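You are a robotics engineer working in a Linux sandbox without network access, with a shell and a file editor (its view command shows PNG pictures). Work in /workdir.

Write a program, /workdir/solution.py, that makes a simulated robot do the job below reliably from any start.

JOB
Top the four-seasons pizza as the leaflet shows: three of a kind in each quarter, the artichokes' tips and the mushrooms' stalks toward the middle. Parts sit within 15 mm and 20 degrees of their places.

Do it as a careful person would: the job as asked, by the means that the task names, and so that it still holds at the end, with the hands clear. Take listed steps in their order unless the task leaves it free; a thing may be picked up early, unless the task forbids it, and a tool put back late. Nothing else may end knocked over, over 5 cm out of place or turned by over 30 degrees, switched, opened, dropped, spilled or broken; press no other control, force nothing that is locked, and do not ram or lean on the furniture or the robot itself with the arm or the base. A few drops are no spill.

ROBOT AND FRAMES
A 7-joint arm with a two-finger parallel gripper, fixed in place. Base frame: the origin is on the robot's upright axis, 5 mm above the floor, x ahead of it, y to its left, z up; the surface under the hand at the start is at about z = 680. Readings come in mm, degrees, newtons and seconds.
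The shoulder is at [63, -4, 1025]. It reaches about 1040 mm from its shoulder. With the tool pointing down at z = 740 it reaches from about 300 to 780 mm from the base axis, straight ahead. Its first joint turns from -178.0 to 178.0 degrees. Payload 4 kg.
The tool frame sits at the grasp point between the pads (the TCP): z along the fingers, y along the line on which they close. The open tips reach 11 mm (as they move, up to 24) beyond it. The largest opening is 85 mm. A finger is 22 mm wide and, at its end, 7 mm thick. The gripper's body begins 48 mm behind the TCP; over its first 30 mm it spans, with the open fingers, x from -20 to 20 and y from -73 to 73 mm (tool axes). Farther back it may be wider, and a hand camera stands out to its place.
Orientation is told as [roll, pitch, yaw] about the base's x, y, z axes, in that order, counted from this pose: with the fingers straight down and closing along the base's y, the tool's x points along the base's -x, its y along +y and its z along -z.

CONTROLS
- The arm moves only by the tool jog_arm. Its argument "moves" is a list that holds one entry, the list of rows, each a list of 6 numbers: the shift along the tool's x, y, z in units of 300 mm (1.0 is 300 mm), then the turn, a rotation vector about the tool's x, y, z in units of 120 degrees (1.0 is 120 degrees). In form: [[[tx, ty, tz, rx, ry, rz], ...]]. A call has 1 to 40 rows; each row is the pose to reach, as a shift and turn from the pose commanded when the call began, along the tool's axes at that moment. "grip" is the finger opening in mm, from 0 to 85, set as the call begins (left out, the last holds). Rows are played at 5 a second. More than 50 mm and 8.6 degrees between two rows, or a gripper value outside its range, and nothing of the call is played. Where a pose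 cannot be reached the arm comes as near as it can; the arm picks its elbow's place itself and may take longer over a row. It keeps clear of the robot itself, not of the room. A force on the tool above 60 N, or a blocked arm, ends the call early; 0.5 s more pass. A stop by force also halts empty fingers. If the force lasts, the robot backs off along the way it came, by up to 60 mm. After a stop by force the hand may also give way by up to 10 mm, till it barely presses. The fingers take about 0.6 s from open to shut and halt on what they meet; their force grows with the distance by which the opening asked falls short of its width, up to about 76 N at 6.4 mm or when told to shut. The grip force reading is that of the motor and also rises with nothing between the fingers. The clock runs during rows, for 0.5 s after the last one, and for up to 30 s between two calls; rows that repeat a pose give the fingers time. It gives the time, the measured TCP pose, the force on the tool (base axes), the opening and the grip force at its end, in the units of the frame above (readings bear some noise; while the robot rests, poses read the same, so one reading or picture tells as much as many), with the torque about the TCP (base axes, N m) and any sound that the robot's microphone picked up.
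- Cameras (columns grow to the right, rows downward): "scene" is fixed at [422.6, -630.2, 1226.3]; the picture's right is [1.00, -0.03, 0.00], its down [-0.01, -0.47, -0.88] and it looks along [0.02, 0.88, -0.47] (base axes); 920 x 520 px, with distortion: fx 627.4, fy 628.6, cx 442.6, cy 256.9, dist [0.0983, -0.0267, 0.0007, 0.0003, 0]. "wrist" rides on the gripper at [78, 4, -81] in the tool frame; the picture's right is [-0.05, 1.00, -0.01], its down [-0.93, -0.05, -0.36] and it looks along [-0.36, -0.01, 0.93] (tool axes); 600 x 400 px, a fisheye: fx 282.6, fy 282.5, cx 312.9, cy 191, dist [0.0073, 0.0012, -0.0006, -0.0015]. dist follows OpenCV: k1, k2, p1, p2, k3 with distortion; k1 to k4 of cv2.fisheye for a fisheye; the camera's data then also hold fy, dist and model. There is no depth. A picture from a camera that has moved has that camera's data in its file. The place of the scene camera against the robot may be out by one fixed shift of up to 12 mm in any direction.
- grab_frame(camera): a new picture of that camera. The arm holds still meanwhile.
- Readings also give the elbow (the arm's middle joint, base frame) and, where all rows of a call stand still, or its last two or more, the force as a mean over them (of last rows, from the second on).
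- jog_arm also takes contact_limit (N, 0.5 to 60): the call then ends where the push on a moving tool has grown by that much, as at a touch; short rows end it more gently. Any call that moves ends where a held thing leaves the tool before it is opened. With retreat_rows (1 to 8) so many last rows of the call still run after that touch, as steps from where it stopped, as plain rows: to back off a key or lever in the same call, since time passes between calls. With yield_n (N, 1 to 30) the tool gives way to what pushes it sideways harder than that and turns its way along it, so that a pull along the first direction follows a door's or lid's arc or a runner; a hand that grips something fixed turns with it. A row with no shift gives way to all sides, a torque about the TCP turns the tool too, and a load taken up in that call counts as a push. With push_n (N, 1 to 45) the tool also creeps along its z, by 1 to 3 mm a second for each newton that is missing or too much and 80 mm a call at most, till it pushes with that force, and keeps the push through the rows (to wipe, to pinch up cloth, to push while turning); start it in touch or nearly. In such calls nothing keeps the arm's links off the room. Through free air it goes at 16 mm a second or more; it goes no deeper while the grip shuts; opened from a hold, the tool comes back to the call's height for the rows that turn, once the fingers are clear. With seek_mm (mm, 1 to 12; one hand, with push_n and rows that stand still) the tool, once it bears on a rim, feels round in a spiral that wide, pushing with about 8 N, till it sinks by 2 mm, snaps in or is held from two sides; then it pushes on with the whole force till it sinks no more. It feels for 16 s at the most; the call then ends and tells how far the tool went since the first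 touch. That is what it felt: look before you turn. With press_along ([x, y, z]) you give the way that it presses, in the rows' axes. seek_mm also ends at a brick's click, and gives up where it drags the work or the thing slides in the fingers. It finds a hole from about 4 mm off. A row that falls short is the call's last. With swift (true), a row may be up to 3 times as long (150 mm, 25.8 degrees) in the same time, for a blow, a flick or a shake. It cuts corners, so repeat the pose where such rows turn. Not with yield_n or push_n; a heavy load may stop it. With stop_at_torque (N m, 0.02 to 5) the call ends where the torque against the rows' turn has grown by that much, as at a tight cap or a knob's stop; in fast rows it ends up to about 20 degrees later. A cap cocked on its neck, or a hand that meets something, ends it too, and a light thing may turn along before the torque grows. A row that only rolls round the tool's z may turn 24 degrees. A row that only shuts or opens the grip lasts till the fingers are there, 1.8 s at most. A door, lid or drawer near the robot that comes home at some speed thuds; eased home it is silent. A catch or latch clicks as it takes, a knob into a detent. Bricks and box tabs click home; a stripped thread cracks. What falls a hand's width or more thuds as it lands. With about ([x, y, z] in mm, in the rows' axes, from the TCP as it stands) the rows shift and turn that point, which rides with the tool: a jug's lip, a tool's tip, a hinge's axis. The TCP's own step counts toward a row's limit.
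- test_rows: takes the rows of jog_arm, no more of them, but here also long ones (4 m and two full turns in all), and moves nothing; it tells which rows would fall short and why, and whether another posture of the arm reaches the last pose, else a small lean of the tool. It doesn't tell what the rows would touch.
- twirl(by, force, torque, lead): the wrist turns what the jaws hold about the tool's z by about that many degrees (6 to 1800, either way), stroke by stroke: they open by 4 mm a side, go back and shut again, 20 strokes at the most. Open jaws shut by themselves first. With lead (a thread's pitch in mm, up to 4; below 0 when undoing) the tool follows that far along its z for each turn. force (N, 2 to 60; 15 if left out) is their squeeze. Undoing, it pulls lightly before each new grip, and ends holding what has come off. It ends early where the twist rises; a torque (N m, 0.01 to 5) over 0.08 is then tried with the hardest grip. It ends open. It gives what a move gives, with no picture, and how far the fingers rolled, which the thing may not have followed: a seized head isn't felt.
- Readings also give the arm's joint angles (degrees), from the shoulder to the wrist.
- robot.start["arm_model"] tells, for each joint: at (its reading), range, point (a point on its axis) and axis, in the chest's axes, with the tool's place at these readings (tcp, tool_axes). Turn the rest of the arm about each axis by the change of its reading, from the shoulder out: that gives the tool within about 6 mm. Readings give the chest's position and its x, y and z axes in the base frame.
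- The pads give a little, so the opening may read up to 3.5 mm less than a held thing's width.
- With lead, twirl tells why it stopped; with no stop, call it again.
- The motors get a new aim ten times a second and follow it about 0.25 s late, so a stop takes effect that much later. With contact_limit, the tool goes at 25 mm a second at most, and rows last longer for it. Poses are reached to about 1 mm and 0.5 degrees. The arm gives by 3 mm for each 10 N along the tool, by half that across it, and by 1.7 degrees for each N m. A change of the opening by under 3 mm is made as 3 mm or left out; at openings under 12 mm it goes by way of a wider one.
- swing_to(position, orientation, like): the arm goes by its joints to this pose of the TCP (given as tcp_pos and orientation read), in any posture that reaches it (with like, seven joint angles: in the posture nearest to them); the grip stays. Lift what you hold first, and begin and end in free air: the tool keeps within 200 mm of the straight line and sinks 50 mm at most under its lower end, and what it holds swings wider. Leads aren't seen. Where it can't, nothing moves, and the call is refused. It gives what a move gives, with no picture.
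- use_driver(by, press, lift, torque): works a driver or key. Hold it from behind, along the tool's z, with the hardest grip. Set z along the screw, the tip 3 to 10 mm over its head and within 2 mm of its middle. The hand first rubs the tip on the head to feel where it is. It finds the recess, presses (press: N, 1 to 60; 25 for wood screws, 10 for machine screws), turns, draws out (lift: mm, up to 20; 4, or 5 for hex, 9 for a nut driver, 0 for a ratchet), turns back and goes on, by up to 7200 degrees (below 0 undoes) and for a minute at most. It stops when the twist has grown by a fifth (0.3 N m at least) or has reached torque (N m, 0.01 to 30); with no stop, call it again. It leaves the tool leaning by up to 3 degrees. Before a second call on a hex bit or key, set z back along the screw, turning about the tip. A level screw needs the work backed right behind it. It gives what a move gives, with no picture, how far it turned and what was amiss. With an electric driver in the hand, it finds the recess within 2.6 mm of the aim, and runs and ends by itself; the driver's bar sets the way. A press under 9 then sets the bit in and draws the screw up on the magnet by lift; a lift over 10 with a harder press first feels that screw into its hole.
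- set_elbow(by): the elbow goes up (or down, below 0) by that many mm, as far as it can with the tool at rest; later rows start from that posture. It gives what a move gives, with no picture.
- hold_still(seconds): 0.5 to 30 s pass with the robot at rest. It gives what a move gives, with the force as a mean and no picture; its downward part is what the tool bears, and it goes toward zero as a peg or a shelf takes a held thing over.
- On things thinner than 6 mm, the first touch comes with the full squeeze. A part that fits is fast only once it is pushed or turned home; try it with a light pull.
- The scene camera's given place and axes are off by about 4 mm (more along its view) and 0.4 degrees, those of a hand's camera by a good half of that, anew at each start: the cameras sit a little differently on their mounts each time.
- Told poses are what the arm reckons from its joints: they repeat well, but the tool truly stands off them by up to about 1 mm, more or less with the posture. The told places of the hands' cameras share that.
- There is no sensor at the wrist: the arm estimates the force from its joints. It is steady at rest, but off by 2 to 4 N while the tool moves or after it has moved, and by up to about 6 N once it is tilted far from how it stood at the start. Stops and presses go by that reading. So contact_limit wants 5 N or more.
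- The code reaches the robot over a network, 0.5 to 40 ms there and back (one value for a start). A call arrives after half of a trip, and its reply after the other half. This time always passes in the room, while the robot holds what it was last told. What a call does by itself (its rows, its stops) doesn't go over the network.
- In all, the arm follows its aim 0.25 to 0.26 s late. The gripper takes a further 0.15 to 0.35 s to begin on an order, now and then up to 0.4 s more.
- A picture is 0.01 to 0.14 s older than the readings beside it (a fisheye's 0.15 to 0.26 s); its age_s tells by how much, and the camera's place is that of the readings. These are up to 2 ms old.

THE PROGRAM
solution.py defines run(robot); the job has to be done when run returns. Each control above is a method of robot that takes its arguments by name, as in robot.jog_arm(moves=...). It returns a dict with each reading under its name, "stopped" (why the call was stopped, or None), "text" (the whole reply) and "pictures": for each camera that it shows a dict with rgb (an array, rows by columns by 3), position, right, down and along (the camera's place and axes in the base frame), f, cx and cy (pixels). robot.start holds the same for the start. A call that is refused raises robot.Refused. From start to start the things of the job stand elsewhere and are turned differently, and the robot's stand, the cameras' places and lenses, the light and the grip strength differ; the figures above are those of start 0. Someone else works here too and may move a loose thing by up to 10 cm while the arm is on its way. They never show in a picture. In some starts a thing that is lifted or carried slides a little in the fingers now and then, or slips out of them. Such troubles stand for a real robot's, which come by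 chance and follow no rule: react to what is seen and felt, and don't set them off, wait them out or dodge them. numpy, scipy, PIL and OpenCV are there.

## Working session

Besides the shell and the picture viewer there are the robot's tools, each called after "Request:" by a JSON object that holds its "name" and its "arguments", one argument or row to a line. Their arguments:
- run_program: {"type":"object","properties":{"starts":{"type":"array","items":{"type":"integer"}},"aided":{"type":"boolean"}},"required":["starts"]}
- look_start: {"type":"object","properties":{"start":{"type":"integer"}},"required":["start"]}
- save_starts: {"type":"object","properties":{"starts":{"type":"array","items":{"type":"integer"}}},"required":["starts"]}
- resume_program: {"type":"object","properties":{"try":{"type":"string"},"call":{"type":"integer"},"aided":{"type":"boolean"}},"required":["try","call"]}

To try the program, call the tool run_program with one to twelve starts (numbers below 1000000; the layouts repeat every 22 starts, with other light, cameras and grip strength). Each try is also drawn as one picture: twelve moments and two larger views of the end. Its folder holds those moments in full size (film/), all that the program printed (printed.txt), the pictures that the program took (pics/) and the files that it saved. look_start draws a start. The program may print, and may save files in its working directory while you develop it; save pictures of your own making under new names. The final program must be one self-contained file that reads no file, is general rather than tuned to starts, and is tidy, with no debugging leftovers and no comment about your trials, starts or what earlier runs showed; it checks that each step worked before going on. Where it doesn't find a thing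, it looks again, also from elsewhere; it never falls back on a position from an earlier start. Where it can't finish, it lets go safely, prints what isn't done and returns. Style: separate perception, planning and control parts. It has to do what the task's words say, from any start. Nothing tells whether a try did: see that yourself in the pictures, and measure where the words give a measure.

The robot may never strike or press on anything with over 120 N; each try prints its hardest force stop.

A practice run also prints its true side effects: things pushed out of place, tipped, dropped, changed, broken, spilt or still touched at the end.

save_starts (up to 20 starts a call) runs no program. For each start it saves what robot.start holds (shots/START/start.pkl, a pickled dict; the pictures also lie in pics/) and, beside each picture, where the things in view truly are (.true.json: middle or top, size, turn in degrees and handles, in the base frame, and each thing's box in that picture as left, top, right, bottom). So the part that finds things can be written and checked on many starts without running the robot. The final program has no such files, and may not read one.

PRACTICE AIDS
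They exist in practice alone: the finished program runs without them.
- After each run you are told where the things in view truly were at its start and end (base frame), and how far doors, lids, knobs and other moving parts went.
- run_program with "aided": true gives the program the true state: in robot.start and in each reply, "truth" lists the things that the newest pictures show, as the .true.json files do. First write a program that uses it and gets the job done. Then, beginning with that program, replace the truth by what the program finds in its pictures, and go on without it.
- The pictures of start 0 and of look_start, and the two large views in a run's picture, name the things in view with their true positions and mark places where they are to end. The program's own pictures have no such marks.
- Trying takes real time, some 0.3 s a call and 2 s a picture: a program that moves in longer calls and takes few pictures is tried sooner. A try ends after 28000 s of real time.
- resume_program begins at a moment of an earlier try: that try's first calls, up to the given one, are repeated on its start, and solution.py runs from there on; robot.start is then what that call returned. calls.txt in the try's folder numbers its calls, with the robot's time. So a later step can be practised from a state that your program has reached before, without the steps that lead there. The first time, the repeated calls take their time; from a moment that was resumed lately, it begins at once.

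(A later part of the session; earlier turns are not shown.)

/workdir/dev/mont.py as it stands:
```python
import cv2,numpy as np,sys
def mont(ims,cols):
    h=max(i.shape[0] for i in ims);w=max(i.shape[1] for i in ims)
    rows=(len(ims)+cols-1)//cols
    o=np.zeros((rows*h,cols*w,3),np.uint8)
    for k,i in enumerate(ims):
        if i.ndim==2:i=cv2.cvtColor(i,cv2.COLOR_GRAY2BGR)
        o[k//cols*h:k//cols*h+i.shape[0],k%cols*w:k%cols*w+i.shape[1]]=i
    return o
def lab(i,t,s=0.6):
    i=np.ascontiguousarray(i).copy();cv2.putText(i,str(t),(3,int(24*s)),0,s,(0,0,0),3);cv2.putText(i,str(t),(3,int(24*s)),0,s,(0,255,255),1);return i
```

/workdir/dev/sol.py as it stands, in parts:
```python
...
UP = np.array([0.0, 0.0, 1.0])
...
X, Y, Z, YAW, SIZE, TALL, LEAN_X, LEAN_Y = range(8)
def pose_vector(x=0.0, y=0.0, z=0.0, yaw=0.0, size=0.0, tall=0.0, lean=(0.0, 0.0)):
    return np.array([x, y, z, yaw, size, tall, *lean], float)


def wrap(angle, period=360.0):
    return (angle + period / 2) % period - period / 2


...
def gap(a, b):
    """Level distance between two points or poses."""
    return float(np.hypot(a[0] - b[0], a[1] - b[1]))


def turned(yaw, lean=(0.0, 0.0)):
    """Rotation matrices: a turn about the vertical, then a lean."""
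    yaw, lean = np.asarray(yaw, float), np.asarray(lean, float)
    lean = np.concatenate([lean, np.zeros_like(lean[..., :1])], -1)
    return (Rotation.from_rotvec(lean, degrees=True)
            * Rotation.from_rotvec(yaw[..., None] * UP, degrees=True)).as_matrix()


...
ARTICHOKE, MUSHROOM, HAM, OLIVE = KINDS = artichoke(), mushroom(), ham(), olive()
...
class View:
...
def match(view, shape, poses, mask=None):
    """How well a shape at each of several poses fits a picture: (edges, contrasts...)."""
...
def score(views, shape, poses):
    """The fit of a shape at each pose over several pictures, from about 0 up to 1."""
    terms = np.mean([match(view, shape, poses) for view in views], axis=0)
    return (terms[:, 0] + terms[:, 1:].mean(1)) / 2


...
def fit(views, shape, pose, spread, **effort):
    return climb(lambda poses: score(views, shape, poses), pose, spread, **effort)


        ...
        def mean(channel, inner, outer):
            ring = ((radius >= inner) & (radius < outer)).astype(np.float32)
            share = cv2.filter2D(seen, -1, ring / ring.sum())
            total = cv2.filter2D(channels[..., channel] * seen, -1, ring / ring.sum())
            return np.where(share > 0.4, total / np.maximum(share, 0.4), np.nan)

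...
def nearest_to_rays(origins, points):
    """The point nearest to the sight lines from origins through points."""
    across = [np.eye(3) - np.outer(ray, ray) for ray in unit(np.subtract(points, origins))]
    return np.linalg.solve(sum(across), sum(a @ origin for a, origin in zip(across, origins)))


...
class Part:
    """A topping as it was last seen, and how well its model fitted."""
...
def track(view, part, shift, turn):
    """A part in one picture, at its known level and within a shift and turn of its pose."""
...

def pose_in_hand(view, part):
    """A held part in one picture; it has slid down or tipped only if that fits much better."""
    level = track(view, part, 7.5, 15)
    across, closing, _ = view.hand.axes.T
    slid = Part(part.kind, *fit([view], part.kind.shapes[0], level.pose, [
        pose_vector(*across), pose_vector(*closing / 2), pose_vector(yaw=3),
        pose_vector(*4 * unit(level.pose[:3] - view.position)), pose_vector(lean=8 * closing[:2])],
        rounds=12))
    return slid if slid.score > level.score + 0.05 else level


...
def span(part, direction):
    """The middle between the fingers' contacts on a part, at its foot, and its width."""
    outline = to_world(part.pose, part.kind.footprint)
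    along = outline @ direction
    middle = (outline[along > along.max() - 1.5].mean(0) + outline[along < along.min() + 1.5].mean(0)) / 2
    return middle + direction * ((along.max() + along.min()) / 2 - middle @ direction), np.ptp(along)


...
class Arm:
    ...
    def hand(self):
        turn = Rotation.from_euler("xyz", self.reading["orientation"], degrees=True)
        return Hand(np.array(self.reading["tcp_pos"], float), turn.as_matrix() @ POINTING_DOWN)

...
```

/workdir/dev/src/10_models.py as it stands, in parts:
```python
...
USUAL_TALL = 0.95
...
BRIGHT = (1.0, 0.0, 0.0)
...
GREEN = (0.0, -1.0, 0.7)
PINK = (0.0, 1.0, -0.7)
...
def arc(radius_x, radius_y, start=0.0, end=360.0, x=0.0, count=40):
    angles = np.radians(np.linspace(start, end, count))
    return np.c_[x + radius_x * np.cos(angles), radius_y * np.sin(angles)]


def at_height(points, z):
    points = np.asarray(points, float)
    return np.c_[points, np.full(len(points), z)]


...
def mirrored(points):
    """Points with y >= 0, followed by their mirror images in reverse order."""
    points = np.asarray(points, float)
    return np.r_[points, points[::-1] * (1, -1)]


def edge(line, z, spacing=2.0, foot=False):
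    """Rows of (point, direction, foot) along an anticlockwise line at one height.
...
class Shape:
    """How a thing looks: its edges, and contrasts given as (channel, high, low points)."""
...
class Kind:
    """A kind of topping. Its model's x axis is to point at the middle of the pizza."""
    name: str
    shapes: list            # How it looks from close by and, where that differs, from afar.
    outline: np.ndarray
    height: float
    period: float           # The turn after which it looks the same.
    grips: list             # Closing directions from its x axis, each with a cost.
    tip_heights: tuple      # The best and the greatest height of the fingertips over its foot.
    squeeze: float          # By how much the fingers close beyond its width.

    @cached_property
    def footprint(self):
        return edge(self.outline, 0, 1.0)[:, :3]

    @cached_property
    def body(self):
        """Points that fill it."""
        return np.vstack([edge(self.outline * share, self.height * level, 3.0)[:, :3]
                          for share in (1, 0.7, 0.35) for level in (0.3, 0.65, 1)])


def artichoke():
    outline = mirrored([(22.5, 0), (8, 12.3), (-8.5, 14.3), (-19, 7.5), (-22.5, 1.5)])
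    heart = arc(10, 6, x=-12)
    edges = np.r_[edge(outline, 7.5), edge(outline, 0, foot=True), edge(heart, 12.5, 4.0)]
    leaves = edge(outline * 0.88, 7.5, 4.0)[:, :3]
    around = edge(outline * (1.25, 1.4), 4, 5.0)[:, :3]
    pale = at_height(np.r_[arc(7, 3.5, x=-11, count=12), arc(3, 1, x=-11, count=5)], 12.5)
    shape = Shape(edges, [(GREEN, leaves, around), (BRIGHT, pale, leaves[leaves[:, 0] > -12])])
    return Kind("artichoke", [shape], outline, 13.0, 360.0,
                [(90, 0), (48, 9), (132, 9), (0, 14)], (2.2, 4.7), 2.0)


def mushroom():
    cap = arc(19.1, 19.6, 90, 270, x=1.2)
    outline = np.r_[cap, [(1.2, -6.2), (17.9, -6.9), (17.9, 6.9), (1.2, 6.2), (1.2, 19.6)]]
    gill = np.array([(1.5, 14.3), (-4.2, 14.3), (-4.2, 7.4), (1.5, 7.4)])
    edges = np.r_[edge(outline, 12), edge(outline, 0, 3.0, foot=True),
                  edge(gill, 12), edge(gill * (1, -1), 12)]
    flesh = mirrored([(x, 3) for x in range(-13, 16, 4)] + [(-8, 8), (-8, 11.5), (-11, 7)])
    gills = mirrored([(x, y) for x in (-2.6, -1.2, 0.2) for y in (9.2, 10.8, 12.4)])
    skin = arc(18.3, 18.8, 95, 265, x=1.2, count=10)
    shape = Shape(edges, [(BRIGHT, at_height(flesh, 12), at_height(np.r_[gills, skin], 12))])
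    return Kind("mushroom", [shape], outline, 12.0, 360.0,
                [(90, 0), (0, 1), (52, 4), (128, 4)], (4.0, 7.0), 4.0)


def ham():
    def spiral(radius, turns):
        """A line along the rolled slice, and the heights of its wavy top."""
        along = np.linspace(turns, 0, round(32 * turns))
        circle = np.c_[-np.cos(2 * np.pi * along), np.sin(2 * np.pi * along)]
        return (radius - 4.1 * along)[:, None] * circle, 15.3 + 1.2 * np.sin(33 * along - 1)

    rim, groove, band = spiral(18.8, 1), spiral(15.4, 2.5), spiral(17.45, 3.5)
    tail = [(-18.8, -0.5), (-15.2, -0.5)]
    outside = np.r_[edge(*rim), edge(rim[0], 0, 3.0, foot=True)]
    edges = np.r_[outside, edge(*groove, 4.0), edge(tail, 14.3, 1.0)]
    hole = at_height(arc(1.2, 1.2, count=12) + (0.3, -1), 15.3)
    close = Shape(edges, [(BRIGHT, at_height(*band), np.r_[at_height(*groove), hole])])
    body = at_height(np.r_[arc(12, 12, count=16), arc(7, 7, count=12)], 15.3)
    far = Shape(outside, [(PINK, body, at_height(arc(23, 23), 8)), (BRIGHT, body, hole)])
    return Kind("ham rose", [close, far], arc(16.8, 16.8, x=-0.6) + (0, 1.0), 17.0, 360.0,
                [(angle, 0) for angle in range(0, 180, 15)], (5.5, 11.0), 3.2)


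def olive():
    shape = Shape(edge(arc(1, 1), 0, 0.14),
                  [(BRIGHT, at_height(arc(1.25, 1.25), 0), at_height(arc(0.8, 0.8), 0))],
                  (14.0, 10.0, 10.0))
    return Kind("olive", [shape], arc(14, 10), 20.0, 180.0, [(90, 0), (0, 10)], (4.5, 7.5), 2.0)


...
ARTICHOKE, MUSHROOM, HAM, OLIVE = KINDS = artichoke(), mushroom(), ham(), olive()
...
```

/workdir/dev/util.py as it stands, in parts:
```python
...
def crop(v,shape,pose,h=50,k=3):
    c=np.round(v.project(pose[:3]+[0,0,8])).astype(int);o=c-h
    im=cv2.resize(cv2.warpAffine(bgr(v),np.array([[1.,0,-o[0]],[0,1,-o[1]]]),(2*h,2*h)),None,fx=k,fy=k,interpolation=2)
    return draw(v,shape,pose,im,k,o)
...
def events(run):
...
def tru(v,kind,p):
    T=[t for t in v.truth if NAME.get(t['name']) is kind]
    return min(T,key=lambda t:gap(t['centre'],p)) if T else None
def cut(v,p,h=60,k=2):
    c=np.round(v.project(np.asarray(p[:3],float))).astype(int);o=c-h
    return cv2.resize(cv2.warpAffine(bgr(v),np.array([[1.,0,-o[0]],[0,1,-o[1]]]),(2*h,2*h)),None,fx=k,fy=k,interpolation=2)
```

View /workdir/view/a.jpg

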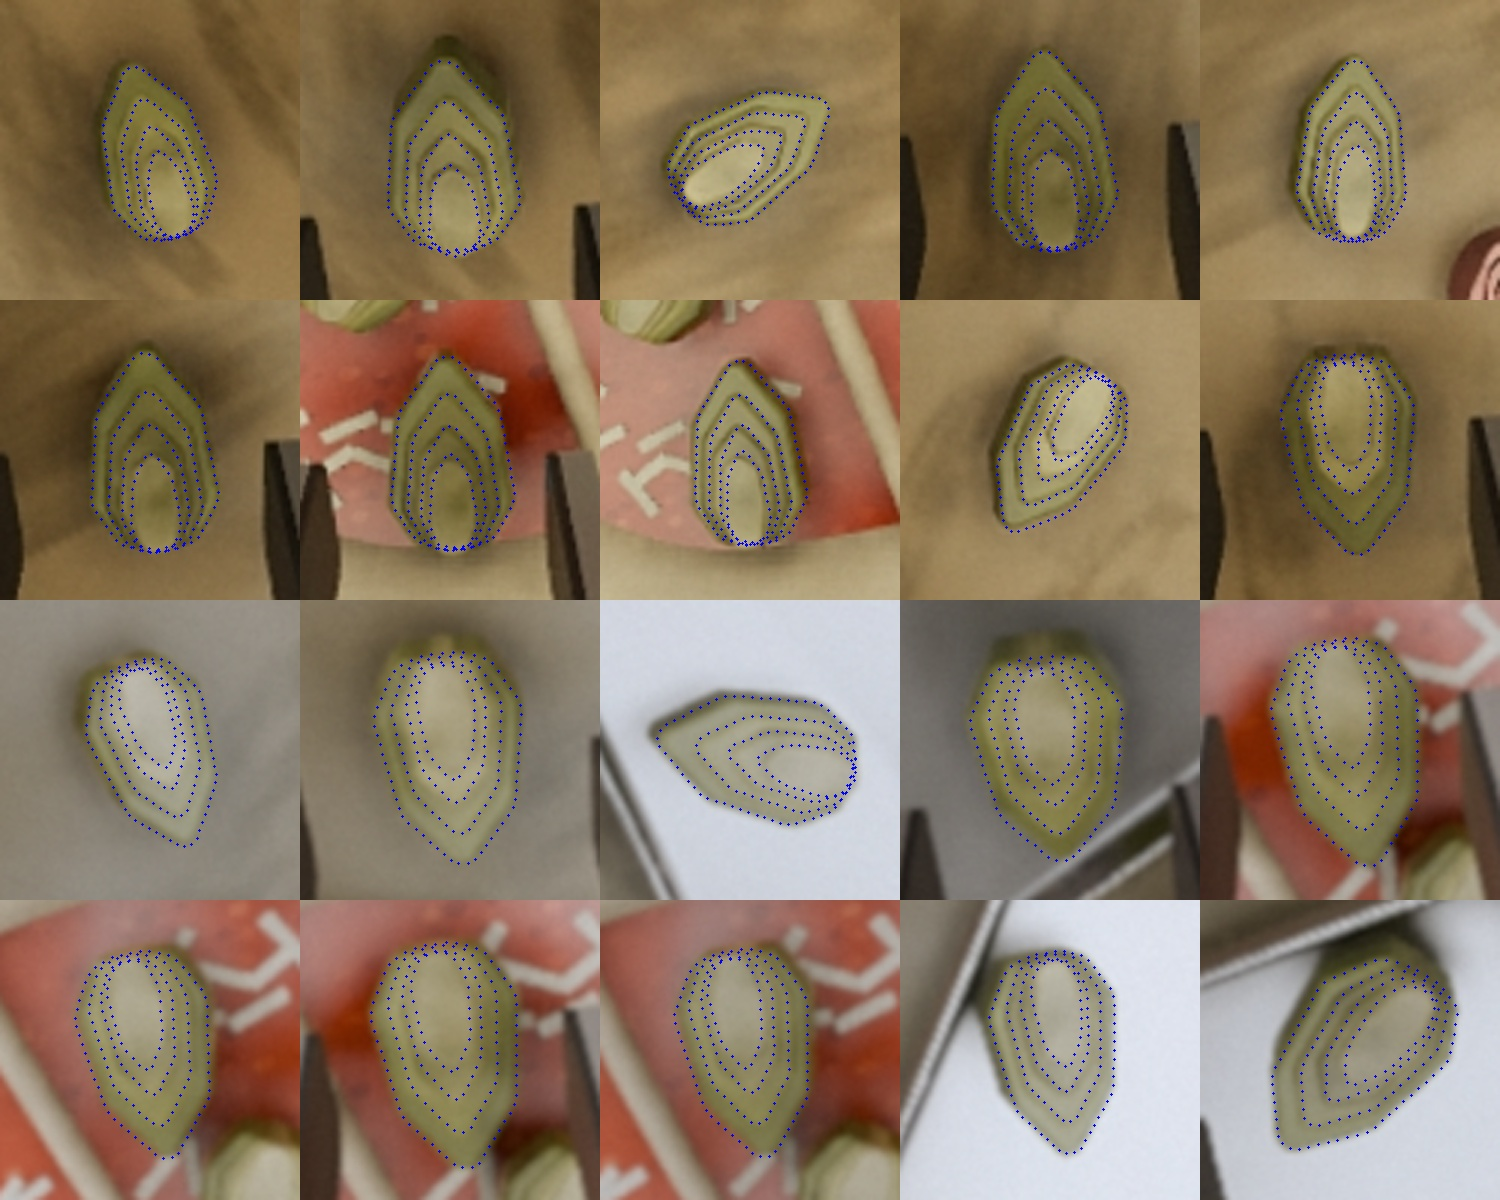

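```bash
cd /workdir && python3 - <<'E'
import re
p='dev/src/10_models.py';s=open(p).read()
a=s.index('def artichoke():');b=s.index('def mushroom():')
s=s[:a]+'''def artichoke():
    def layer(length, width):
        return (outline + (22, 0)) * (length, width) - (21.3, 0)

    outline = mirrored([(22.6, 0), (22.6, 1.7), (10.5, 11.2), (-10.9, 14.2), (-20.3, 9),
                        (-22.5, 3.7)])
    edges = np.r_[edge(outline, 13), edge(outline, 0, 3.0, foot=True),
                  edge(layer(0.8, 0.73), 14.3, 6.0), edge(layer(0.52, 0.38), 16.5, 4.0)]
    leaves = edge(outline * 0.88, 13, 4.0)[:, :3]
    around = edge(outline * (1.25, 1.4), 7, 5.0)[:, :3]
    pale = at_height(np.r_[arc(7, 3.5, x=-11, count=12), arc(3, 1, x=-11, count=5)], 16.5)
    shape = Shape(edges, [(GREEN, leaves, around), (BRIGHT, pale, leaves[leaves[:, 0] > -12])])
    return Kind("artichoke", [shape], outline, 14.0, 360.0,
                [(90, 0), (50, 9), (130, 9), (0, 14)], (4.0, 7.5), 0.8)


'''+s[b:]
s=s.replace('(5.5, 11.0), 3.2)','(5.5, 11.0), 2.6)').replace('(4.5, 7.5), 2.0)','(4.5, 7.5), 1.3)')
open(p,'w').write(s)
E
cat > dev/t_meas.py <<'E'
from util import *
def variants(views,part,sz):
    part=Part(part.kind,part.pose.copy(),0);part.pose[SIZE]=sz;part.pose[TALL]=USUAL_TALL
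    upright = Part(part.kind, np.r_[part.pose[:LEAN_X], 0, 0], 0.0)
    spots = [track(view, upright, 12, 180) for view in views]
    top = 0.7 * part.kind.height * UP
    pose = max(spots, key=lambda spot: spot.score).pose.copy()
    pose[:3] = nearest_to_rays([view.position for view in views],[spot.pose[:3] + top for spot in spots]) - top
    B=[pose_vector(x=0.5), pose_vector(y=0.5), pose_vector(z=1), pose_vector(yaw=4)]
    S=part.kind.shapes[0]
    return [fit(views,S,pose,B),fit(views,S,pose,B+[pose_vector(z=-0.04 * part.kind.height, tall=0.05)]),fit(views,S,pose,B+[pose_vector(size=.015)])]
for run in sys.argv[1:]:
    V,E=events(run);sz=None;k=0
    for n,a,r in E:
        if n=='mount_error':print('mount',r)
        if n=='measure_pizza':
            t=[t for t in a[0][0].truth if t['name']=='pizza base'];print('pizza',r[0][:5],r[1],t and (t[0]['centre'],t[0]['foot_top_z'],t[0]['size']))
            k+=1
            if k==2:sz=r[0][SIZE]
        if n=='measure_part':
            t=tru(a[0][0],r.kind,r.pose)
            if not t or gap(t['centre'],r.pose)>8:continue
            print(r.kind.name[:4],a[0][0].id,t['foot_top_z'],*[f"| {p[0]-t['centre'][0]:.1f} {p[1]-t['centre'][1]:.1f} z{p[2]-t['foot_top_z'][0]:.1f} y{wrap(p[3]-t['yaw'],r.kind.period):.0f} {p[4]:.2f} {p[5]:.2f} s{s:.2f}" for p,s in variants(a[0],a[1],sz)])
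E
python3 dev/t_meas.py 009_start0 > /tmp/o0 & python3 dev/t_meas.py 009_start8 > /tmp/o8; wait; cat /tmp/o0 /tmp/o8
```

```text
mount [ 1.16  2.03 -1.22]
pizza [485.58 319.65 693.57  -0.13   0.86] 0.8096051145503084 ([486.0, 320.0, 692.0], [684.0, 701.0], [251.0, 251.0, 17.0])
pizza [485.45 320.14 691.67  -0.02   0.87] 0.8192380402687794 ([486.0, 320.0, 692.0], [684.0, 701.0], [251.0, 251.0, 17.0])
arti 45 [680.0, 692.0] | 0.6 -0.7 z-0.2 y1 0.87 0.95 s0.77 | 0.5 -0.6 z-0.1 y1 0.87 0.95 s0.77 | 0.5 -0.6 z-0.0 y1 0.87 0.95 s0.77
arti 51 [680.0, 692.0] | -1.4 0.5 z1.2 y1 0.87 0.95 s0.74 | -1.4 0.5 z1.6 y1 0.87 0.92 s0.74 | -1.6 0.4 z1.5 y-0 0.86 0.95 s0.74
arti 61 [680.0, 692.0] | -1.7 0.0 z2.6 y1 0.87 0.95 s0.72 | -1.7 0.0 z2.8 y1 0.87 0.94 s0.72 | -1.7 0.0 z2.6 y1 0.86 0.95 s0.72
arti 65 [680.0, 692.0] | -1.7 0.0 z3.0 y1 0.87 0.95 s0.73 | -1.7 0.1 z3.8 y1 0.87 0.90 s0.73 | -1.9 -0.3 z1.8 y1 0.85 0.95 s0.73
arti 69 [680.0, 692.0] | -1.5 -0.3 z2.6 y0 0.87 0.95 s0.73 | -1.5 -0.3 z2.8 y0 0.87 0.94 s0.73 | -1.4 -0.4 z2.7 y0 0.86 0.95 s0.74
arti 75 [691.0, 703.0] | -0.1 -1.1 z1.7 y1 0.87 0.95 s0.73 | -0.1 -1.1 z2.2 y1 0.87 0.90 s0.73 | -0.1 -1.1 z1.5 y1 0.88 0.95 s0.73
arti 81 [680.0, 692.0] | 0.6 1.2 z-0.7 y1 0.87 0.95 s0.76 | 0.6 1.2 z-0.1 y1 0.87 0.91 s0.76 | 0.6 1.2 z-0.6 y1 0.87 0.95 s0.76
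mush 87 [680.0, 692.0] | 0.3 0.5 z0.7 y0 0.87 0.95 s0.80 | 0.4 0.5 z-0.2 y0 0.87 1.04 s0.80 | 0.3 0.5 z0.7 y0 0.87 0.95 s0.80
mush 93 [684.0, 696.0] | -0.6 -0.1 z1.5 y0 0.87 0.95 s0.80 | -0.7 -0.1 z1.6 y-0 0.87 0.95 s0.80 | -0.6 -0.1 z1.7 y0 0.86 0.95 s0.80
mush 99 [684.0, 696.0] | -0.2 1.1 z0.6 y-0 0.87 0.95 s0.80 | -0.2 1.1 z0.3 y0 0.87 0.97 s0.80 | -0.2 1.1 z0.6 y-0 0.87 0.95 s0.80
mush 105 [691.0, 703.0] | 0.5 0.3 z1.9 y0 0.87 0.95 s0.80 | 0.5 0.3 z1.9 y1 0.87 0.95 s0.80 | 0.4 0.2 z1.8 y0 0.88 0.95 s0.80
mush 111 [691.0, 703.0] | 0.0 0.4 z1.5 y1 0.87 0.95 s0.80 | 0.0 0.4 z1.3 y1 0.87 0.97 s0.80 | -0.0 0.3 z1.4 y1 0.88 0.95 s0.80
ham  117 [684.0, 699.0] | -0.7 0.6 z0.6 y3 0.87 0.95 s0.75 | -0.7 0.5 z1.7 y3 0.87 0.85 s0.75 | -0.5 0.7 z1.6 y3 0.84 0.95 s0.77
ham  123 [684.0, 699.0] | -0.4 0.4 z0.8 y3 0.87 0.95 s0.76 | -0.4 0.4 z1.9 y3 0.87 0.87 s0.76 | -0.3 0.8 z2.1 y3 0.84 0.95 s0.77
ham  129 [691.0, 706.0] | -0.0 0.5 z2.0 y4 0.87 0.95 s0.72 | 0.0 0.6 z3.3 y1 0.87 0.82 s0.72 | 0.2 0.3 z2.3 y-4 0.84 0.95 s0.74
ham  135 [680.0, 695.0] | -0.5 -0.1 z1.0 y8 0.87 0.95 s0.77 | -0.5 -0.1 z1.7 y8 0.87 0.90 s0.77 | -0.6 -0.0 z1.2 y7 0.86 0.95 s0.77
oliv 141 [680.0, 698.0] | 0.4 -0.5 z0.3 y-3 0.87 0.95 s0.92 | 0.4 -0.4 z1.4 y-2 0.87 0.86 s0.92 | 0.3 -0.5 z0.6 y-3 0.86 0.95 s0.92
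oliv 147 [680.0, 698.0] | -0.6 1.1 z-1.4 y-2 0.87 0.95 s0.93 | -0.6 1.1 z-0.9 y-2 0.87 0.91 s0.93 | -0.6 1.1 z-1.3 y-2 0.87 0.95 s0.93
oliv 153 [680.0, 698.0] | 1.3 -0.9 z-0.5 y-2 0.87 0.95 s0.93 | 1.2 -0.9 z1.1 y-2 0.87 0.82 s0.93 | 1.2 -0.9 z-0.2 y-3 0.86 0.95 s0.93
pizza [486.62 321.83 696.94  -0.12   0.85] 0.7717729207865274 ([486.0, 321.0, 692.0], [684.0, 701.0], [251.0, 251.0, 17.0])
mount [-0.62  0.46  0.25]
pizza [514.   292.06 698.72  68.96   0.91] 0.7635806224041449 ([515.0, 293.0, 699.0], [690.0, 709.0], [265.0, 265.0, 19.0])
pizza [514.68 292.61 698.02 -20.89   0.92] 0.7898833124145994 ([515.0, 293.0, 699.0], [690.0, 709.0], [265.0, 265.0, 19.0])
arti 45 [686.0, 699.0] | 0.5 1.0 z2.2 y0 0.92 0.95 s0.71 | 0.5 1.0 z2.6 y0 0.92 0.91 s0.71 | 0.9 1.4 z2.3 y1 0.89 0.95 s0.71
arti 51 [689.0, 702.0] | 0.1 -0.2 z1.3 y0 0.92 0.95 s0.74 | 0.1 -0.2 z2.2 y0 0.92 0.88 s0.74 | 0.1 -0.2 z1.7 y0 0.91 0.95 s0.74
arti 57 [698.0, 711.0] | 0.5 1.0 z0.8 y1 0.92 0.95 s0.77 | 0.5 1.1 z3.0 y1 0.92 0.78 s0.77 | 0.6 1.1 z1.1 y1 0.90 0.95 s0.77
arti 63 [698.0, 711.0] | 0.8 0.5 z1.0 y1 0.92 0.95 s0.77 | 0.8 0.6 z3.0 y0 0.92 0.80 s0.77 | 0.9 0.6 z1.3 y1 0.90 0.95 s0.77
arti 69 [689.0, 702.0] | -0.1 1.0 z1.3 y-0 0.92 0.95 s0.69 | -0.2 1.0 z3.0 y0 0.92 0.82 s0.69 | -0.2 1.2 z1.6 y-0 0.91 0.95 s0.69
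mush 75 [685.0, 699.0] | 0.2 0.0 z2.7 y-1 0.92 0.95 s0.75 | 0.2 0.0 z3.1 y-1 0.92 0.93 s0.75 | 0.0 0.0 z2.4 y-1 0.93 0.95 s0.75
mush 81 [685.0, 699.0] | -0.1 0.6 z2.9 y-0 0.92 0.95 s0.74 | -0.0 0.6 z2.3 y-0 0.92 1.01 s0.75 | -0.1 0.6 z3.0 y-0 0.92 0.95 s0.74
mush 87 [689.0, 702.0] | 0.6 -0.2 z2.7 y1 0.92 0.95 s0.74 | 0.6 -0.1 z2.9 y1 0.92 0.92 s0.74 | 0.3 -0.0 z2.0 y1 0.94 0.95 s0.74
ham  93 [686.0, 703.0] | 0.7 0.3 z2.7 y1 0.92 0.95 s0.67 | 0.8 0.2 z3.1 y1 0.92 0.93 s0.67 | 0.7 0.2 z2.7 y1 0.90 0.95 s0.67
ham  99 [689.0, 706.0] | -0.3 -0.1 z2.8 y3 0.92 0.95 s0.63 | -0.3 -0.1 z5.0 y3 0.92 0.81 s0.63 | -0.6 -0.0 z3.6 y2 0.89 0.95 s0.64
ham  105 [686.0, 703.0] | -0.8 0.0 z3.4 y2 0.92 0.95 s0.52 | -0.8 0.0 z2.9 y2 0.92 0.98 s0.52 | -1.1 -0.1 z3.7 y3 0.91 0.95 s0.52
ham  111 [686.0, 703.0] | -0.7 0.1 z3.2 y2 0.92 0.95 s0.50 | -0.7 0.1 z2.7 y2 0.92 0.98 s0.50 | -0.9 0.2 z3.5 y2 0.90 0.95 s0.50
oliv 243 [686.0, 706.0] | -0.2 -0.1 z1.6 y-3 0.92 0.95 s0.87 | -0.1 -0.1 z5.1 y-2 0.92 0.63 s0.87 | -0.3 -0.2 z2.2 y-1 0.89 0.95 s0.87
oliv 249 [686.0, 706.0] | -0.6 0.0 z1.9 y-0 0.92 0.95 s0.89 | -0.6 0.0 z4.0 y-0 0.92 0.79 s0.89 | -0.7 0.2 z2.7 y-1 0.88 0.95 s0.90
oliv 255 [686.0, 706.0] | -0.7 0.1 z0.7 y-2 0.92 0.95 s0.87 | -0.7 0.1 z2.1 y-1 0.92 0.83 s0.87 | -0.9 0.2 z1.4 y-1 0.89 0.95 s0.87
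oliv 259 [686.0, 706.0] | -1.0 0.4 z1.3 y-2 0.92 0.95 s0.87 | -1.0 0.4 z2.5 y-2 0.92 0.85 s0.87 | -1.4 0.6 z2.7 y-2 0.89 0.95 s0.87
oliv 263 [686.0, 706.0] | -1.3 -0.6 z-4.1 y3 0.92 0.95 s0.69 | -1.2 -0.7 z-1.2 y4 0.92 0.75 s0.69 | -0.8 -0.5 z-2.1 y1 0.86 0.95 s0.73
oliv 267 [686.0, 706.0] | -1.0 0.2 z-3.2 y-4 0.92 0.95 s0.67 | -1.0 0.3 z-3.2 y-5 0.92 0.97 s0.67 | -1.1 0.2 z0.5 y-2 0.85 0.95 s0.72
oliv 279 [694.0, 715.0] | -0.0 1.0 z1.8 y12 0.92 0.95 s0.76 | -0.0 1.0 z-0.4 y11 0.92 1.14 s0.76 | -0.0 1.0 z1.9 y12 0.92 0.95 s0.76
oliv 282 [694.0, 715.0] | 0.3 1.5 z2.5 y1 0.92 0.95 s0.73 | 0.4 1.5 z2.8 y1 0.92 0.92 s0.73 | 0.5 1.8 z3.1 y0 0.90 0.95 s0.73
oliv 285 [694.0, 715.0] | 0.6 1.2 z0.8 y9 0.92 0.95 s0.63 | 0.5 1.3 z-0.3 y9 0.92 1.03 s0.63 | 0.8 1.1 z1.3 y10 0.90 0.95 s0.64
oliv 289 [694.0, 715.0] | -0.3 1.4 z2.0 y17 0.92 0.95 s0.69 | -0.2 1.2 z-0.8 y19 0.92 1.13 s0.69 | -0.2 1.4 z1.8 y17 0.93 0.95 s0.69
oliv 292 [694.0, 715.0] | 0.5 1.2 z2.6 y7 0.92 0.95 s0.74 | 0.4 1.1 z1.8 y7 0.92 1.01 s0.74 | 0.5 1.2 z2.7 y8 0.92 0.95 s0.74
pizza [513.69 293.17 703.17  68.86   0.9 ] 0.728187697498582 ([515.0, 292.0, 699.0], [690.0, 709.0], [265.0, 265.0, 19.0])
ham  298 [698.0, 714.0] | 0.2 -0.3 z2.3 y4 0.92 0.95 s0.58 | 0.3 -0.3 z3.2 y4 0.92 0.90 s0.58 | 0.2 -0.1 z2.7 y4 0.90 0.95 s0.59
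oliv 394 [694.0, 715.0] | 0.8 1.3 z2.2 y-2 0.92 0.95 s0.64 | 0.8 1.3 z-0.2 y0 0.92 1.14 s0.64 | 0.7 1.3 z1.9 y-2 0.92 0.95 s0.64
oliv 397 [694.0, 715.0] | 0.2 1.5 z1.9 y8 0.92 0.95 s0.74 | 0.2 1.5 z1.2 y8 0.92 1.01 s0.74 | 0.2 1.5 z1.8 y8 0.92 0.95 s0.74
oliv 401 [694.0, 715.0] | 0.3 0.7 z0.7 y7 0.92 0.95 s0.70 | 0.6 0.4 z-2.6 y8 0.92 1.12 s0.71 | 0.4 0.6 z0.2 y7 0.92 0.95 s0.70
oliv 405 [694.0, 715.0] | 0.6 0.8 z0.1 y12 0.92 0.95 s0.75 | 0.7 0.6 z-3.2 y13 0.92 1.18 s0.76 | 0.5 0.9 z0.4 y12 0.92 0.95 s0.75
oliv 409 [694.0, 715.0] | 0.2 0.6 z1.1 y13 0.92 0.95 s0.81 | 0.7 0.2 z-2.5 y14 0.92 1.12 s0.82 | 0.2 0.7 z1.2 y12 0.92 0.95 s0.81
oliv 412 [694.0, 715.0] | 0.3 1.2 z0.8 y9 0.92 0.95 s0.62 | 0.4 1.3 z0.3 y9 0.92 0.98 s0.62 | 0.6 1.0 z1.5 y12 0.90 0.95 s0.63
oliv 416 [694.0, 715.0] | 0.1 1.0 z1.4 y9 0.92 0.95 s0.71 | 0.2 0.8 z-0.8 y8 0.92 1.12 s0.71 | 0.1 0.8 z1.1 y8 0.93 0.95 s0.71
oliv 420 [694.0, 715.0] | 0.8 0.1 z-1.4 y11 0.92 0.95 s0.71 | 0.9 -0.0 z-4.2 y12 0.92 1.15 s0.71 | 0.8 0.1 z-1.4 y11 0.92 0.95 s0.71
oliv 423 [694.0, 715.0] | 0.5 1.4 z0.7 y9 0.92 0.95 s0.64 | 0.6 1.3 z-1.1 y9 0.92 1.11 s0.64 | 0.6 1.3 z1.0 y9 0.92 0.95 s0.64
pizza [516.02 291.77 705.    68.75   0.89] 0.7653638124380169 ([515.0, 292.0, 699.0], [690.0, 709.0], [265.0, 265.0, 19.0])
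ham  428 [698.0, 714.0] | 0.3 0.3 z2.2 y4 0.92 0.95 s0.64 | 0.3 0.3 z4.8 y4 0.92 0.79 s0.64 | 0.4 0.3 z2.8 y4 0.90 0.95 s0.65
oliv 468 [694.0, 715.0] | 0.7 0.3 z-0.8 y9 0.92 0.95 s0.70 | 0.5 0.6 z-1.4 y9 0.92 1.07 s0.70 | 0.7 0.4 z-0.9 y9 0.93 0.95 s0.70
oliv 472 [694.0, 715.0] | 0.5 0.7 z0.4 y14 0.92 0.95 s0.68 | 0.8 0.4 z-3.1 y14 0.92 1.13 s0.69 | 0.6 0.5 z-0.3 y14 0.92 0.95 s0.68
oliv 475 [694.0, 715.0] | 0.6 1.7 z3.0 y-3 0.92 0.95 s0.70 | 0.6 1.7 z1.2 y-4 0.92 1.10 s0.70 | 0.8 1.6 z3.5 y-3 0.90 0.95 s0.71
oliv 478 [694.0, 715.0] | 0.8 1.0 z0.7 y10 0.92 0.95 s0.64 | 0.7 1.0 z-0.7 y10 0.92 1.07 s0.64 | 0.8 1.0 z1.0 y10 0.91 0.95 s0.64
oliv 481 [694.0, 715.0] | 0.7 1.0 z1.4 y10 0.92 0.95 s0.64 | 0.7 1.0 z0.6 y10 0.92 1.01 s0.64 | 0.9 0.7 z2.5 y14 0.90 0.95 s0.64
oliv 484 [694.0, 715.0] | 0.4 1.2 z2.2 y10 0.92 0.95 s0.71 | 0.8 1.6 z0.2 y-3 0.92 1.17 s0.71 | 0.8 1.6 z3.6 y-1 0.90 0.95 s0.71
oliv 487 [694.0, 715.0] | 0.6 1.0 z1.2 y10 0.92 0.95 s0.64 | 0.5 1.1 z0.6 y10 0.92 1.01 s0.64 | 0.8 0.8 z1.8 y12 0.90 0.95 s0.64
oliv 491 [694.0, 715.0] | -0.2 1.4 z2.1 y14 0.92 0.95 s0.71 | 0.1 1.3 z-1.1 y8 0.92 1.13 s0.71 | 0.1 1.3 z1.1 y9 0.93 0.95 s0.71
oliv 494 [694.0, 715.0] | 0.5 1.1 z0.4 y9 0.92 0.95 s0.65 | 0.5 1.0 z-1.0 y10 0.92 1.08 s0.65 | 0.5 1.1 z0.5 y9 0.92 0.95 s0.65
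pizza [515.51 292.21 703.24  68.73   0.9 ] 0.766811497961464 ([515.0, 292.0, 699.0], [690.0, 709.0], [265.0, 265.0, 19.0])
ham  499 [698.0, 714.0] | 0.4 0.3 z2.0 y3 0.92 0.95 s0.64 | 0.4 0.3 z3.5 y3 0.92 0.85 s0.64 | 0.6 0.1 z3.4 y2 0.89 0.95 s0.66
```

```bash
cd /workdir && cat > dev/fit_ham.py <<'E'
from util import *
G=[]
for run,sz,tall in (('009_start0',.866,.9),('009_start8',.914,1.0)):
    V,E=events(run);g={}
    for n,a,r in E:
        if n in('measure_part','track') and r.kind is HAM:
            for v in (a[0] if n=='measure_part' else [a[0]]):
                t=tru(v,HAM,r.pose)
                if t and gap(t['centre'],r.pose)<6 and t['tilt']<2 and v.position[2]-t['centre'][2]<220:
                    g.setdefault((tuple(t['centre']),t['yaw']),[pose_vector(*t['centre'][:2],t['foot_top_z'][0],t['yaw'],sz,tall),[]])[1].append(v)
    G+=[[x[0],x[1][:5]] for x in g.values() if len(x[1])>=2]
print([len(x[1]) for x in G])
def shape(q):
    def spiral(radius, turns):
        along = np.linspace(turns, 0, round(32 * turns))
        circle = np.c_[-np.cos(2 * np.pi * along), np.sin(2 * np.pi * along)]
        return (radius - q[0] * along)[:, None] * circle, q[1] + q[2] * np.sin(q[3] * along - q[4])+q[10]*along
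    rim, groove, band = spiral(q[5], 1), spiral(q[6], 2.5), spiral(q[7], q[13])
    tail = [(-q[5], q[11]), (-q[6], q[11])]
    outside = np.r_[edge(*rim), edge(rim[0], 0, 3.0, foot=True)]
    edges = np.r_[outside, edge(*groove, 4.0), edge(tail, q[1]-1, 1.0)]
    hole = at_height(arc(q[12], q[12], count=12) + (q[8], q[9]), q[1])
    return Shape(edges, [(BRIGHT, at_height(*band), np.r_[at_height(*groove), hole])])
q=np.array([4.1,16.3,1.2,33,1,18.8,15.4,17.45,.3,-1,0,-.5,1.2,3.5])
sp=np.array([.05,.5,.3,.5,.3,.2,.15,.15,.2,.2,.3,.4,.2,.1])
def rate(q,G):
    S=shape(q);return np.mean([score(vs,S,p[None])[0] for p,vs in G])
P0=[p.copy() for p,_ in G]
for it in range(4):
    S=shape(q);o=[]
    for g in G:
        g[0],s=fit(g[1],S,g[0],pose_vector(.7,.7,0,3));o.append(s)
    print('pose',np.array(o),np.mean([np.r_[(g[0][:3]-p[:3])@turned(p[3]),g[0][3]-p[3]] for g,p in zip(G,P0)],0))
    best=rate(q,G)
    for rep in range(2):
      for i in range(len(q)+1):
        for d in (1.5,-1.5,.7,-.7,.3,-.3):
            q2=q.copy()
            if i<len(q):q2[i]+=d*sp[i]
            else:q2[[0,6,7]]+=d*np.array([.05,.06,.08])
            r=rate(q2,G)
            if r>best:best,q=r,q2
    print(best,q,flush=True)
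S=shape(q)
cv2.imwrite('view/a.jpg',mont([lab(cut(v,p[:3]+[0,0,10],40,4),f"{v.id} {match(v,S,p[None])[0]}") for p,vs in G for v in vs[:3]][-20:],5))
E
time python3 dev/fit_ham.py
```

```text
[4, 4, 5, 4, 4, 4, 5, 4]
pose [0.54 0.66 0.5  0.73 0.59 0.53 0.57 0.5 ] [-0.04 -0.02  0.    1.52]
0.6404395473028288 [ 4.11 17.25  0.63 33.35  1.45 18.74 15.3  17.45  1.3  -0.26  0.09 -0.82  0.2   3.  ]
pose [0.68 0.73 0.58 0.76 0.69 0.65 0.65 0.58] [ 0.03 -0.01  0.    2.05]
0.6835716153735074 [ 4.17 17.6   0.81 33.5   1.78 18.74 15.3  17.52  1.54 -0.48  0.18 -0.82 -0.02  2.81]
pose [0.72 0.74 0.64 0.76 0.7  0.67 0.66 0.62] [0.   0.01 0.   2.17]
0.6904240946595197 [ 4.18 17.75  0.81 33.65  1.99 18.74 15.27 17.5   1.68 -0.56  0.18 -0.82 -0.02  2.81]
pose [0.72 0.74 0.65 0.76 0.7  0.68 0.66 0.62] [-0.03  0.02  0.    2.05]
0.691823452072738 [ 4.18 17.75  0.81 33.65  1.99 18.74 15.27 17.5   1.82 -0.72  0.18 -0.82 -0.02  2.81]
real	0m15.158s
user	0m14.767s
sys	0m0.490s
```

View /workdir/view/a.jpg

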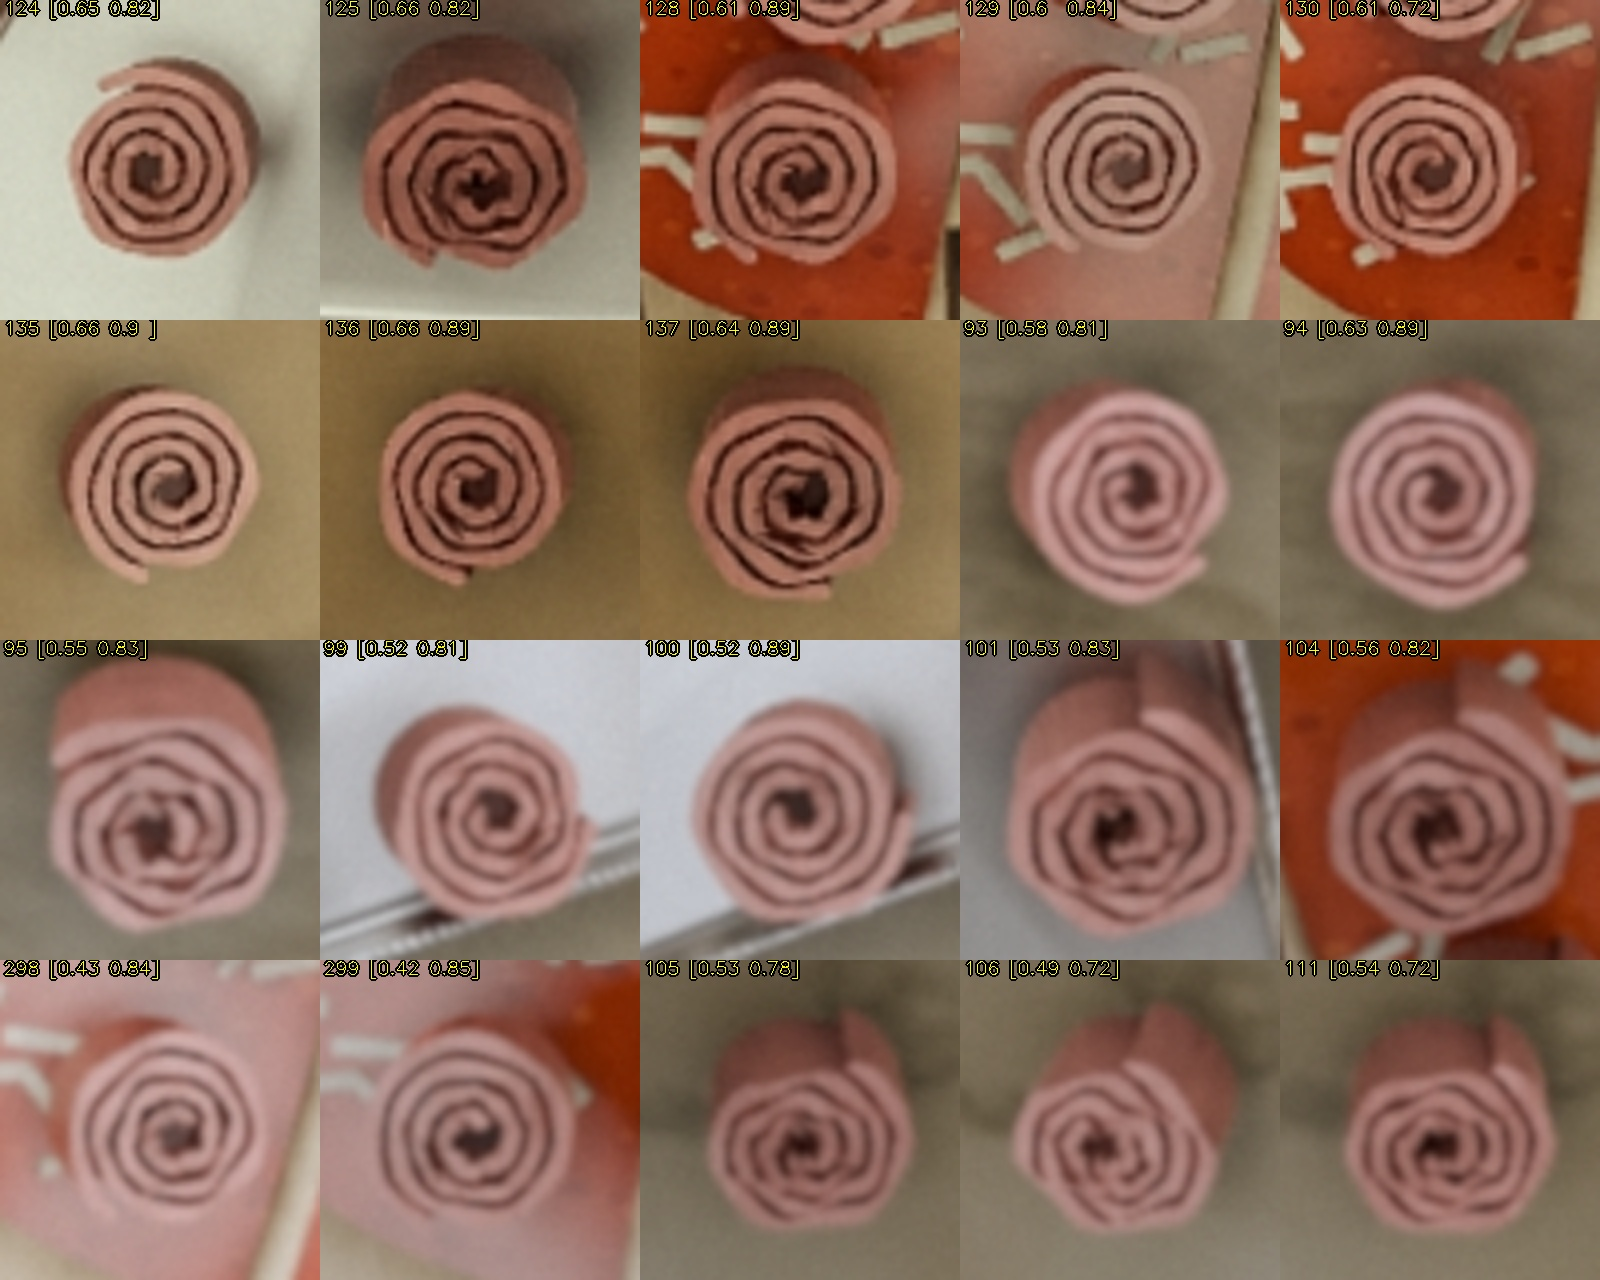

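```bash
cd /workdir && python3 - <<'E'
p='dev/src/10_models.py';s=open(p).read()
a=s.index('def mushroom():');b=s.index('def olive():')
s=s[:a]+'''def mushroom():
    top = 13.2
    cap = arc(19.1, 19.6, 90, 270, x=1.2)
    outline = np.r_[cap, [(1.2, -6.2), (17.9, -6.9), (17.9, 6.9), (1.2, 6.2), (1.2, 19.6)]]
    gill = np.array([(1.5, 14.3), (-4.2, 14.3), (-4.2, 7.4), (1.5, 7.4)])
    edges = np.r_[edge(outline, top), edge(outline, 0, 3.0, foot=True),
                  edge(gill, top), edge(gill * (1, -1), top)]
    flesh = mirrored([(x, 3) for x in range(-13, 16, 4)] + [(-8, 8), (-8, 11.5), (-11, 7)])
    gills = mirrored([(x, y) for x in (-2.6, -1.2, 0.2) for y in (9.2, 10.8, 12.4)])
    skin = arc(18.3, 18.8, 95, 265, x=1.2, count=10)
    shape = Shape(edges, [(BRIGHT, at_height(flesh, top), at_height(np.r_[gills, skin], top))])
    return Kind("mushroom", [shape], outline, top, 360.0,
                [(90, 0), (0, 1), (52, 4), (128, 4)], (4.0, 7.5), 3.7, 0.55)


def ham():
    top = 17.3

    def spiral(radius, turns):
        """A line along the rolled slice, and the heights of its wavy top."""
        along = np.linspace(turns, 0, round(32 * turns))
        circle = np.c_[-np.cos(2 * np.pi * along), np.sin(2 * np.pi * along)]
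        return (radius - 4.18 * along)[:, None] * circle, top + 0.85 * np.sin(33.65 * along - 2)

    rim, groove, band = spiral(18.75, 1), spiral(15.3, 2.5), spiral(17.5, 2.9)
    tail = [(-18.75, -0.8), (-15.3, -0.8)]
    outside = np.r_[edge(*rim), edge(rim[0], 0, 3.0, foot=True)]
    edges = np.r_[outside, edge(*groove, 4.0), edge(tail, top - 1, 1.0)]
    hole = at_height(arc(0.6, 0.6, count=12) + (1.3, -0.6), top)
    close = Shape(edges, [(BRIGHT, at_height(*band), np.r_[at_height(*groove), hole])])
    body = at_height(np.r_[arc(12, 12, count=16), arc(7, 7, count=12)], top)
    far = Shape(outside, [(PINK, body, at_height(arc(23, 23), 9)), (BRIGHT, body, hole)])
    return Kind("ham rose", [close, far], arc(16.8, 16.8, x=-0.6) + (0, 1.0), top, 360.0,
                [(angle, 0) for angle in range(0, 180, 15)], (5.5, 11.0), 2.7, 0.48)


'''+s[b:]
s=s.replace('(4.0, 7.5), 0.8)','(4.0, 7.5), 0.8, 0.52)')
s=s.replace('''180.0, [(90, 0), (0, 10)], (4.5, 7.5), 1.3)''','''180.0,
                [(90, 0), (0, 10)], (4.5, 7.5), 1.3, 0.6)''')
s=s.replace('''beyond its width.

    @cached''','''beyond its width.
    sure: float             # The least score at which a close picture counts as showing it.

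    @cached''')
open(p,'w').write(s)
E
cat > dev/t_pih.py <<'E'
from util import *
def squashed(S,M):
    return Shape(np.c_[S.edges[:,:3]@M,S.edges[:,3:6]@M,S.edges[:,6]],[(c,h@M,l@M) for c,h,l in S.contrasts])
ims=[]
for run,sz in (('009_start0',.87),('009_start8',.92)):
    V,E=events(run)
    for n,a,r in E:
        if n=='pose_in_hand' and r.kind in(HAM,MUSHROOM):
            v,part=a;t=tru(v,r.kind,part.pose);p=part.pose.copy();p[SIZE]=sz;p[TALL]=.95;p[LEAN_X:]=0;p[Z]=t['foot_top_z'][0]
            c=v.hand.axes[:,1]@turned(p[YAW]);W=span(Part(r.kind,p,0),v.hand.axes[:,1])[1];d=np.cross(UP,c);R=[]
            for f in np.arange(.8,1.01,.03):
              for g in (1,1.03,1.06):
                S=squashed(r.kind.shapes[0],np.eye(3)+(f-1)*np.outer(c,c)+(g-1)*np.outer(d,d))
                q,s=fit([v],S,p,pose_vector(.8,.8,0,4),rounds=5,count=60);R.append((s,f,g,q,S))
            s,f,g,q,S=max(R,key=lambda x:x[0])
            print(r.kind.name,v.id,f"open/W {v.opening/W:.2f} f{f:.2f} g{g} s{s:.2f} plain {R[-3][0]:.2f}",q[:2]-t['centre'][:2],round(wrap(q[3]-t['yaw'])),t['tilt'],t['size'])
            ims.append(crop(v,S,q,55,3))
cv2.imwrite('view/a.jpg',mont(ims,5))
E
python3 dev/t_pih.py
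```

```text
mushroom 91 open/W 0.90 f0.86 g1.03 s0.74 plain 0.65 [-0.05  0.16] 2 1 [32.0, 35.0, 12.0]
mushroom 97 open/W 0.89 f0.86 g1 s0.77 plain 0.66 [-0.62 -0.12] 1 1 [32.0, 35.0, 12.0]
mushroom 103 open/W 0.89 f0.86 g1 s0.72 plain 0.67 [-0.41  0.35] 0 1 [32.0, 35.0, 12.0]
mushroom 109 open/W 0.92 f0.89 g1 s0.74 plain 0.66 [-0.41  0.13] 2 1 [32.0, 35.0, 12.0]
mushroom 115 open/W 0.88 f0.86 g1 s0.74 plain 0.64 [-0.39  0.37] 0 1 [32.0, 35.0, 12.0]
ham rose 121 open/W 0.87 f0.83 g1 s0.63 plain 0.45 [-0.35 -0.21] 7 0 [30.0, 30.0, 15.0]
ham rose 127 open/W 0.88 f0.86 g1 s0.63 plain 0.48 [-0.24  0.69] 1 0 [30.0, 30.0, 15.0]
ham rose 133 open/W 0.86 f0.80 g1 s0.58 plain 0.40 [-0.87 -0.21] 2 0 [30.0, 30.0, 15.0]
ham rose 139 open/W 0.88 f0.86 g1 s0.71 plain 0.56 [-0.47  1.07] 3 0 [30.0, 30.0, 15.0]
mushroom 79 open/W 0.88 f0.86 g1 s0.73 plain 0.68 [-0.13  0.8 ] 1 1 [33.0, 37.0, 12.0]
mushroom 85 open/W 0.90 f0.95 g1 s0.68 plain 0.67 [-1.57  0.5 ] 1 1 [33.0, 37.0, 12.0]
mushroom 91 open/W 0.93 f0.95 g1 s0.73 plain 0.71 [0.87 0.51] 0 1 [33.0, 37.0, 12.0]
ham rose 97 open/W 0.91 f0.89 g1 s0.54 plain 0.52 [ 0.99 -1.14] 7 0 [32.0, 32.0, 17.0]
ham rose 103 open/W 0.90 f0.86 g1.03 s0.54 plain 0.45 [0.77 1.1 ] 1 0 [32.0, 32.0, 17.0]
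```

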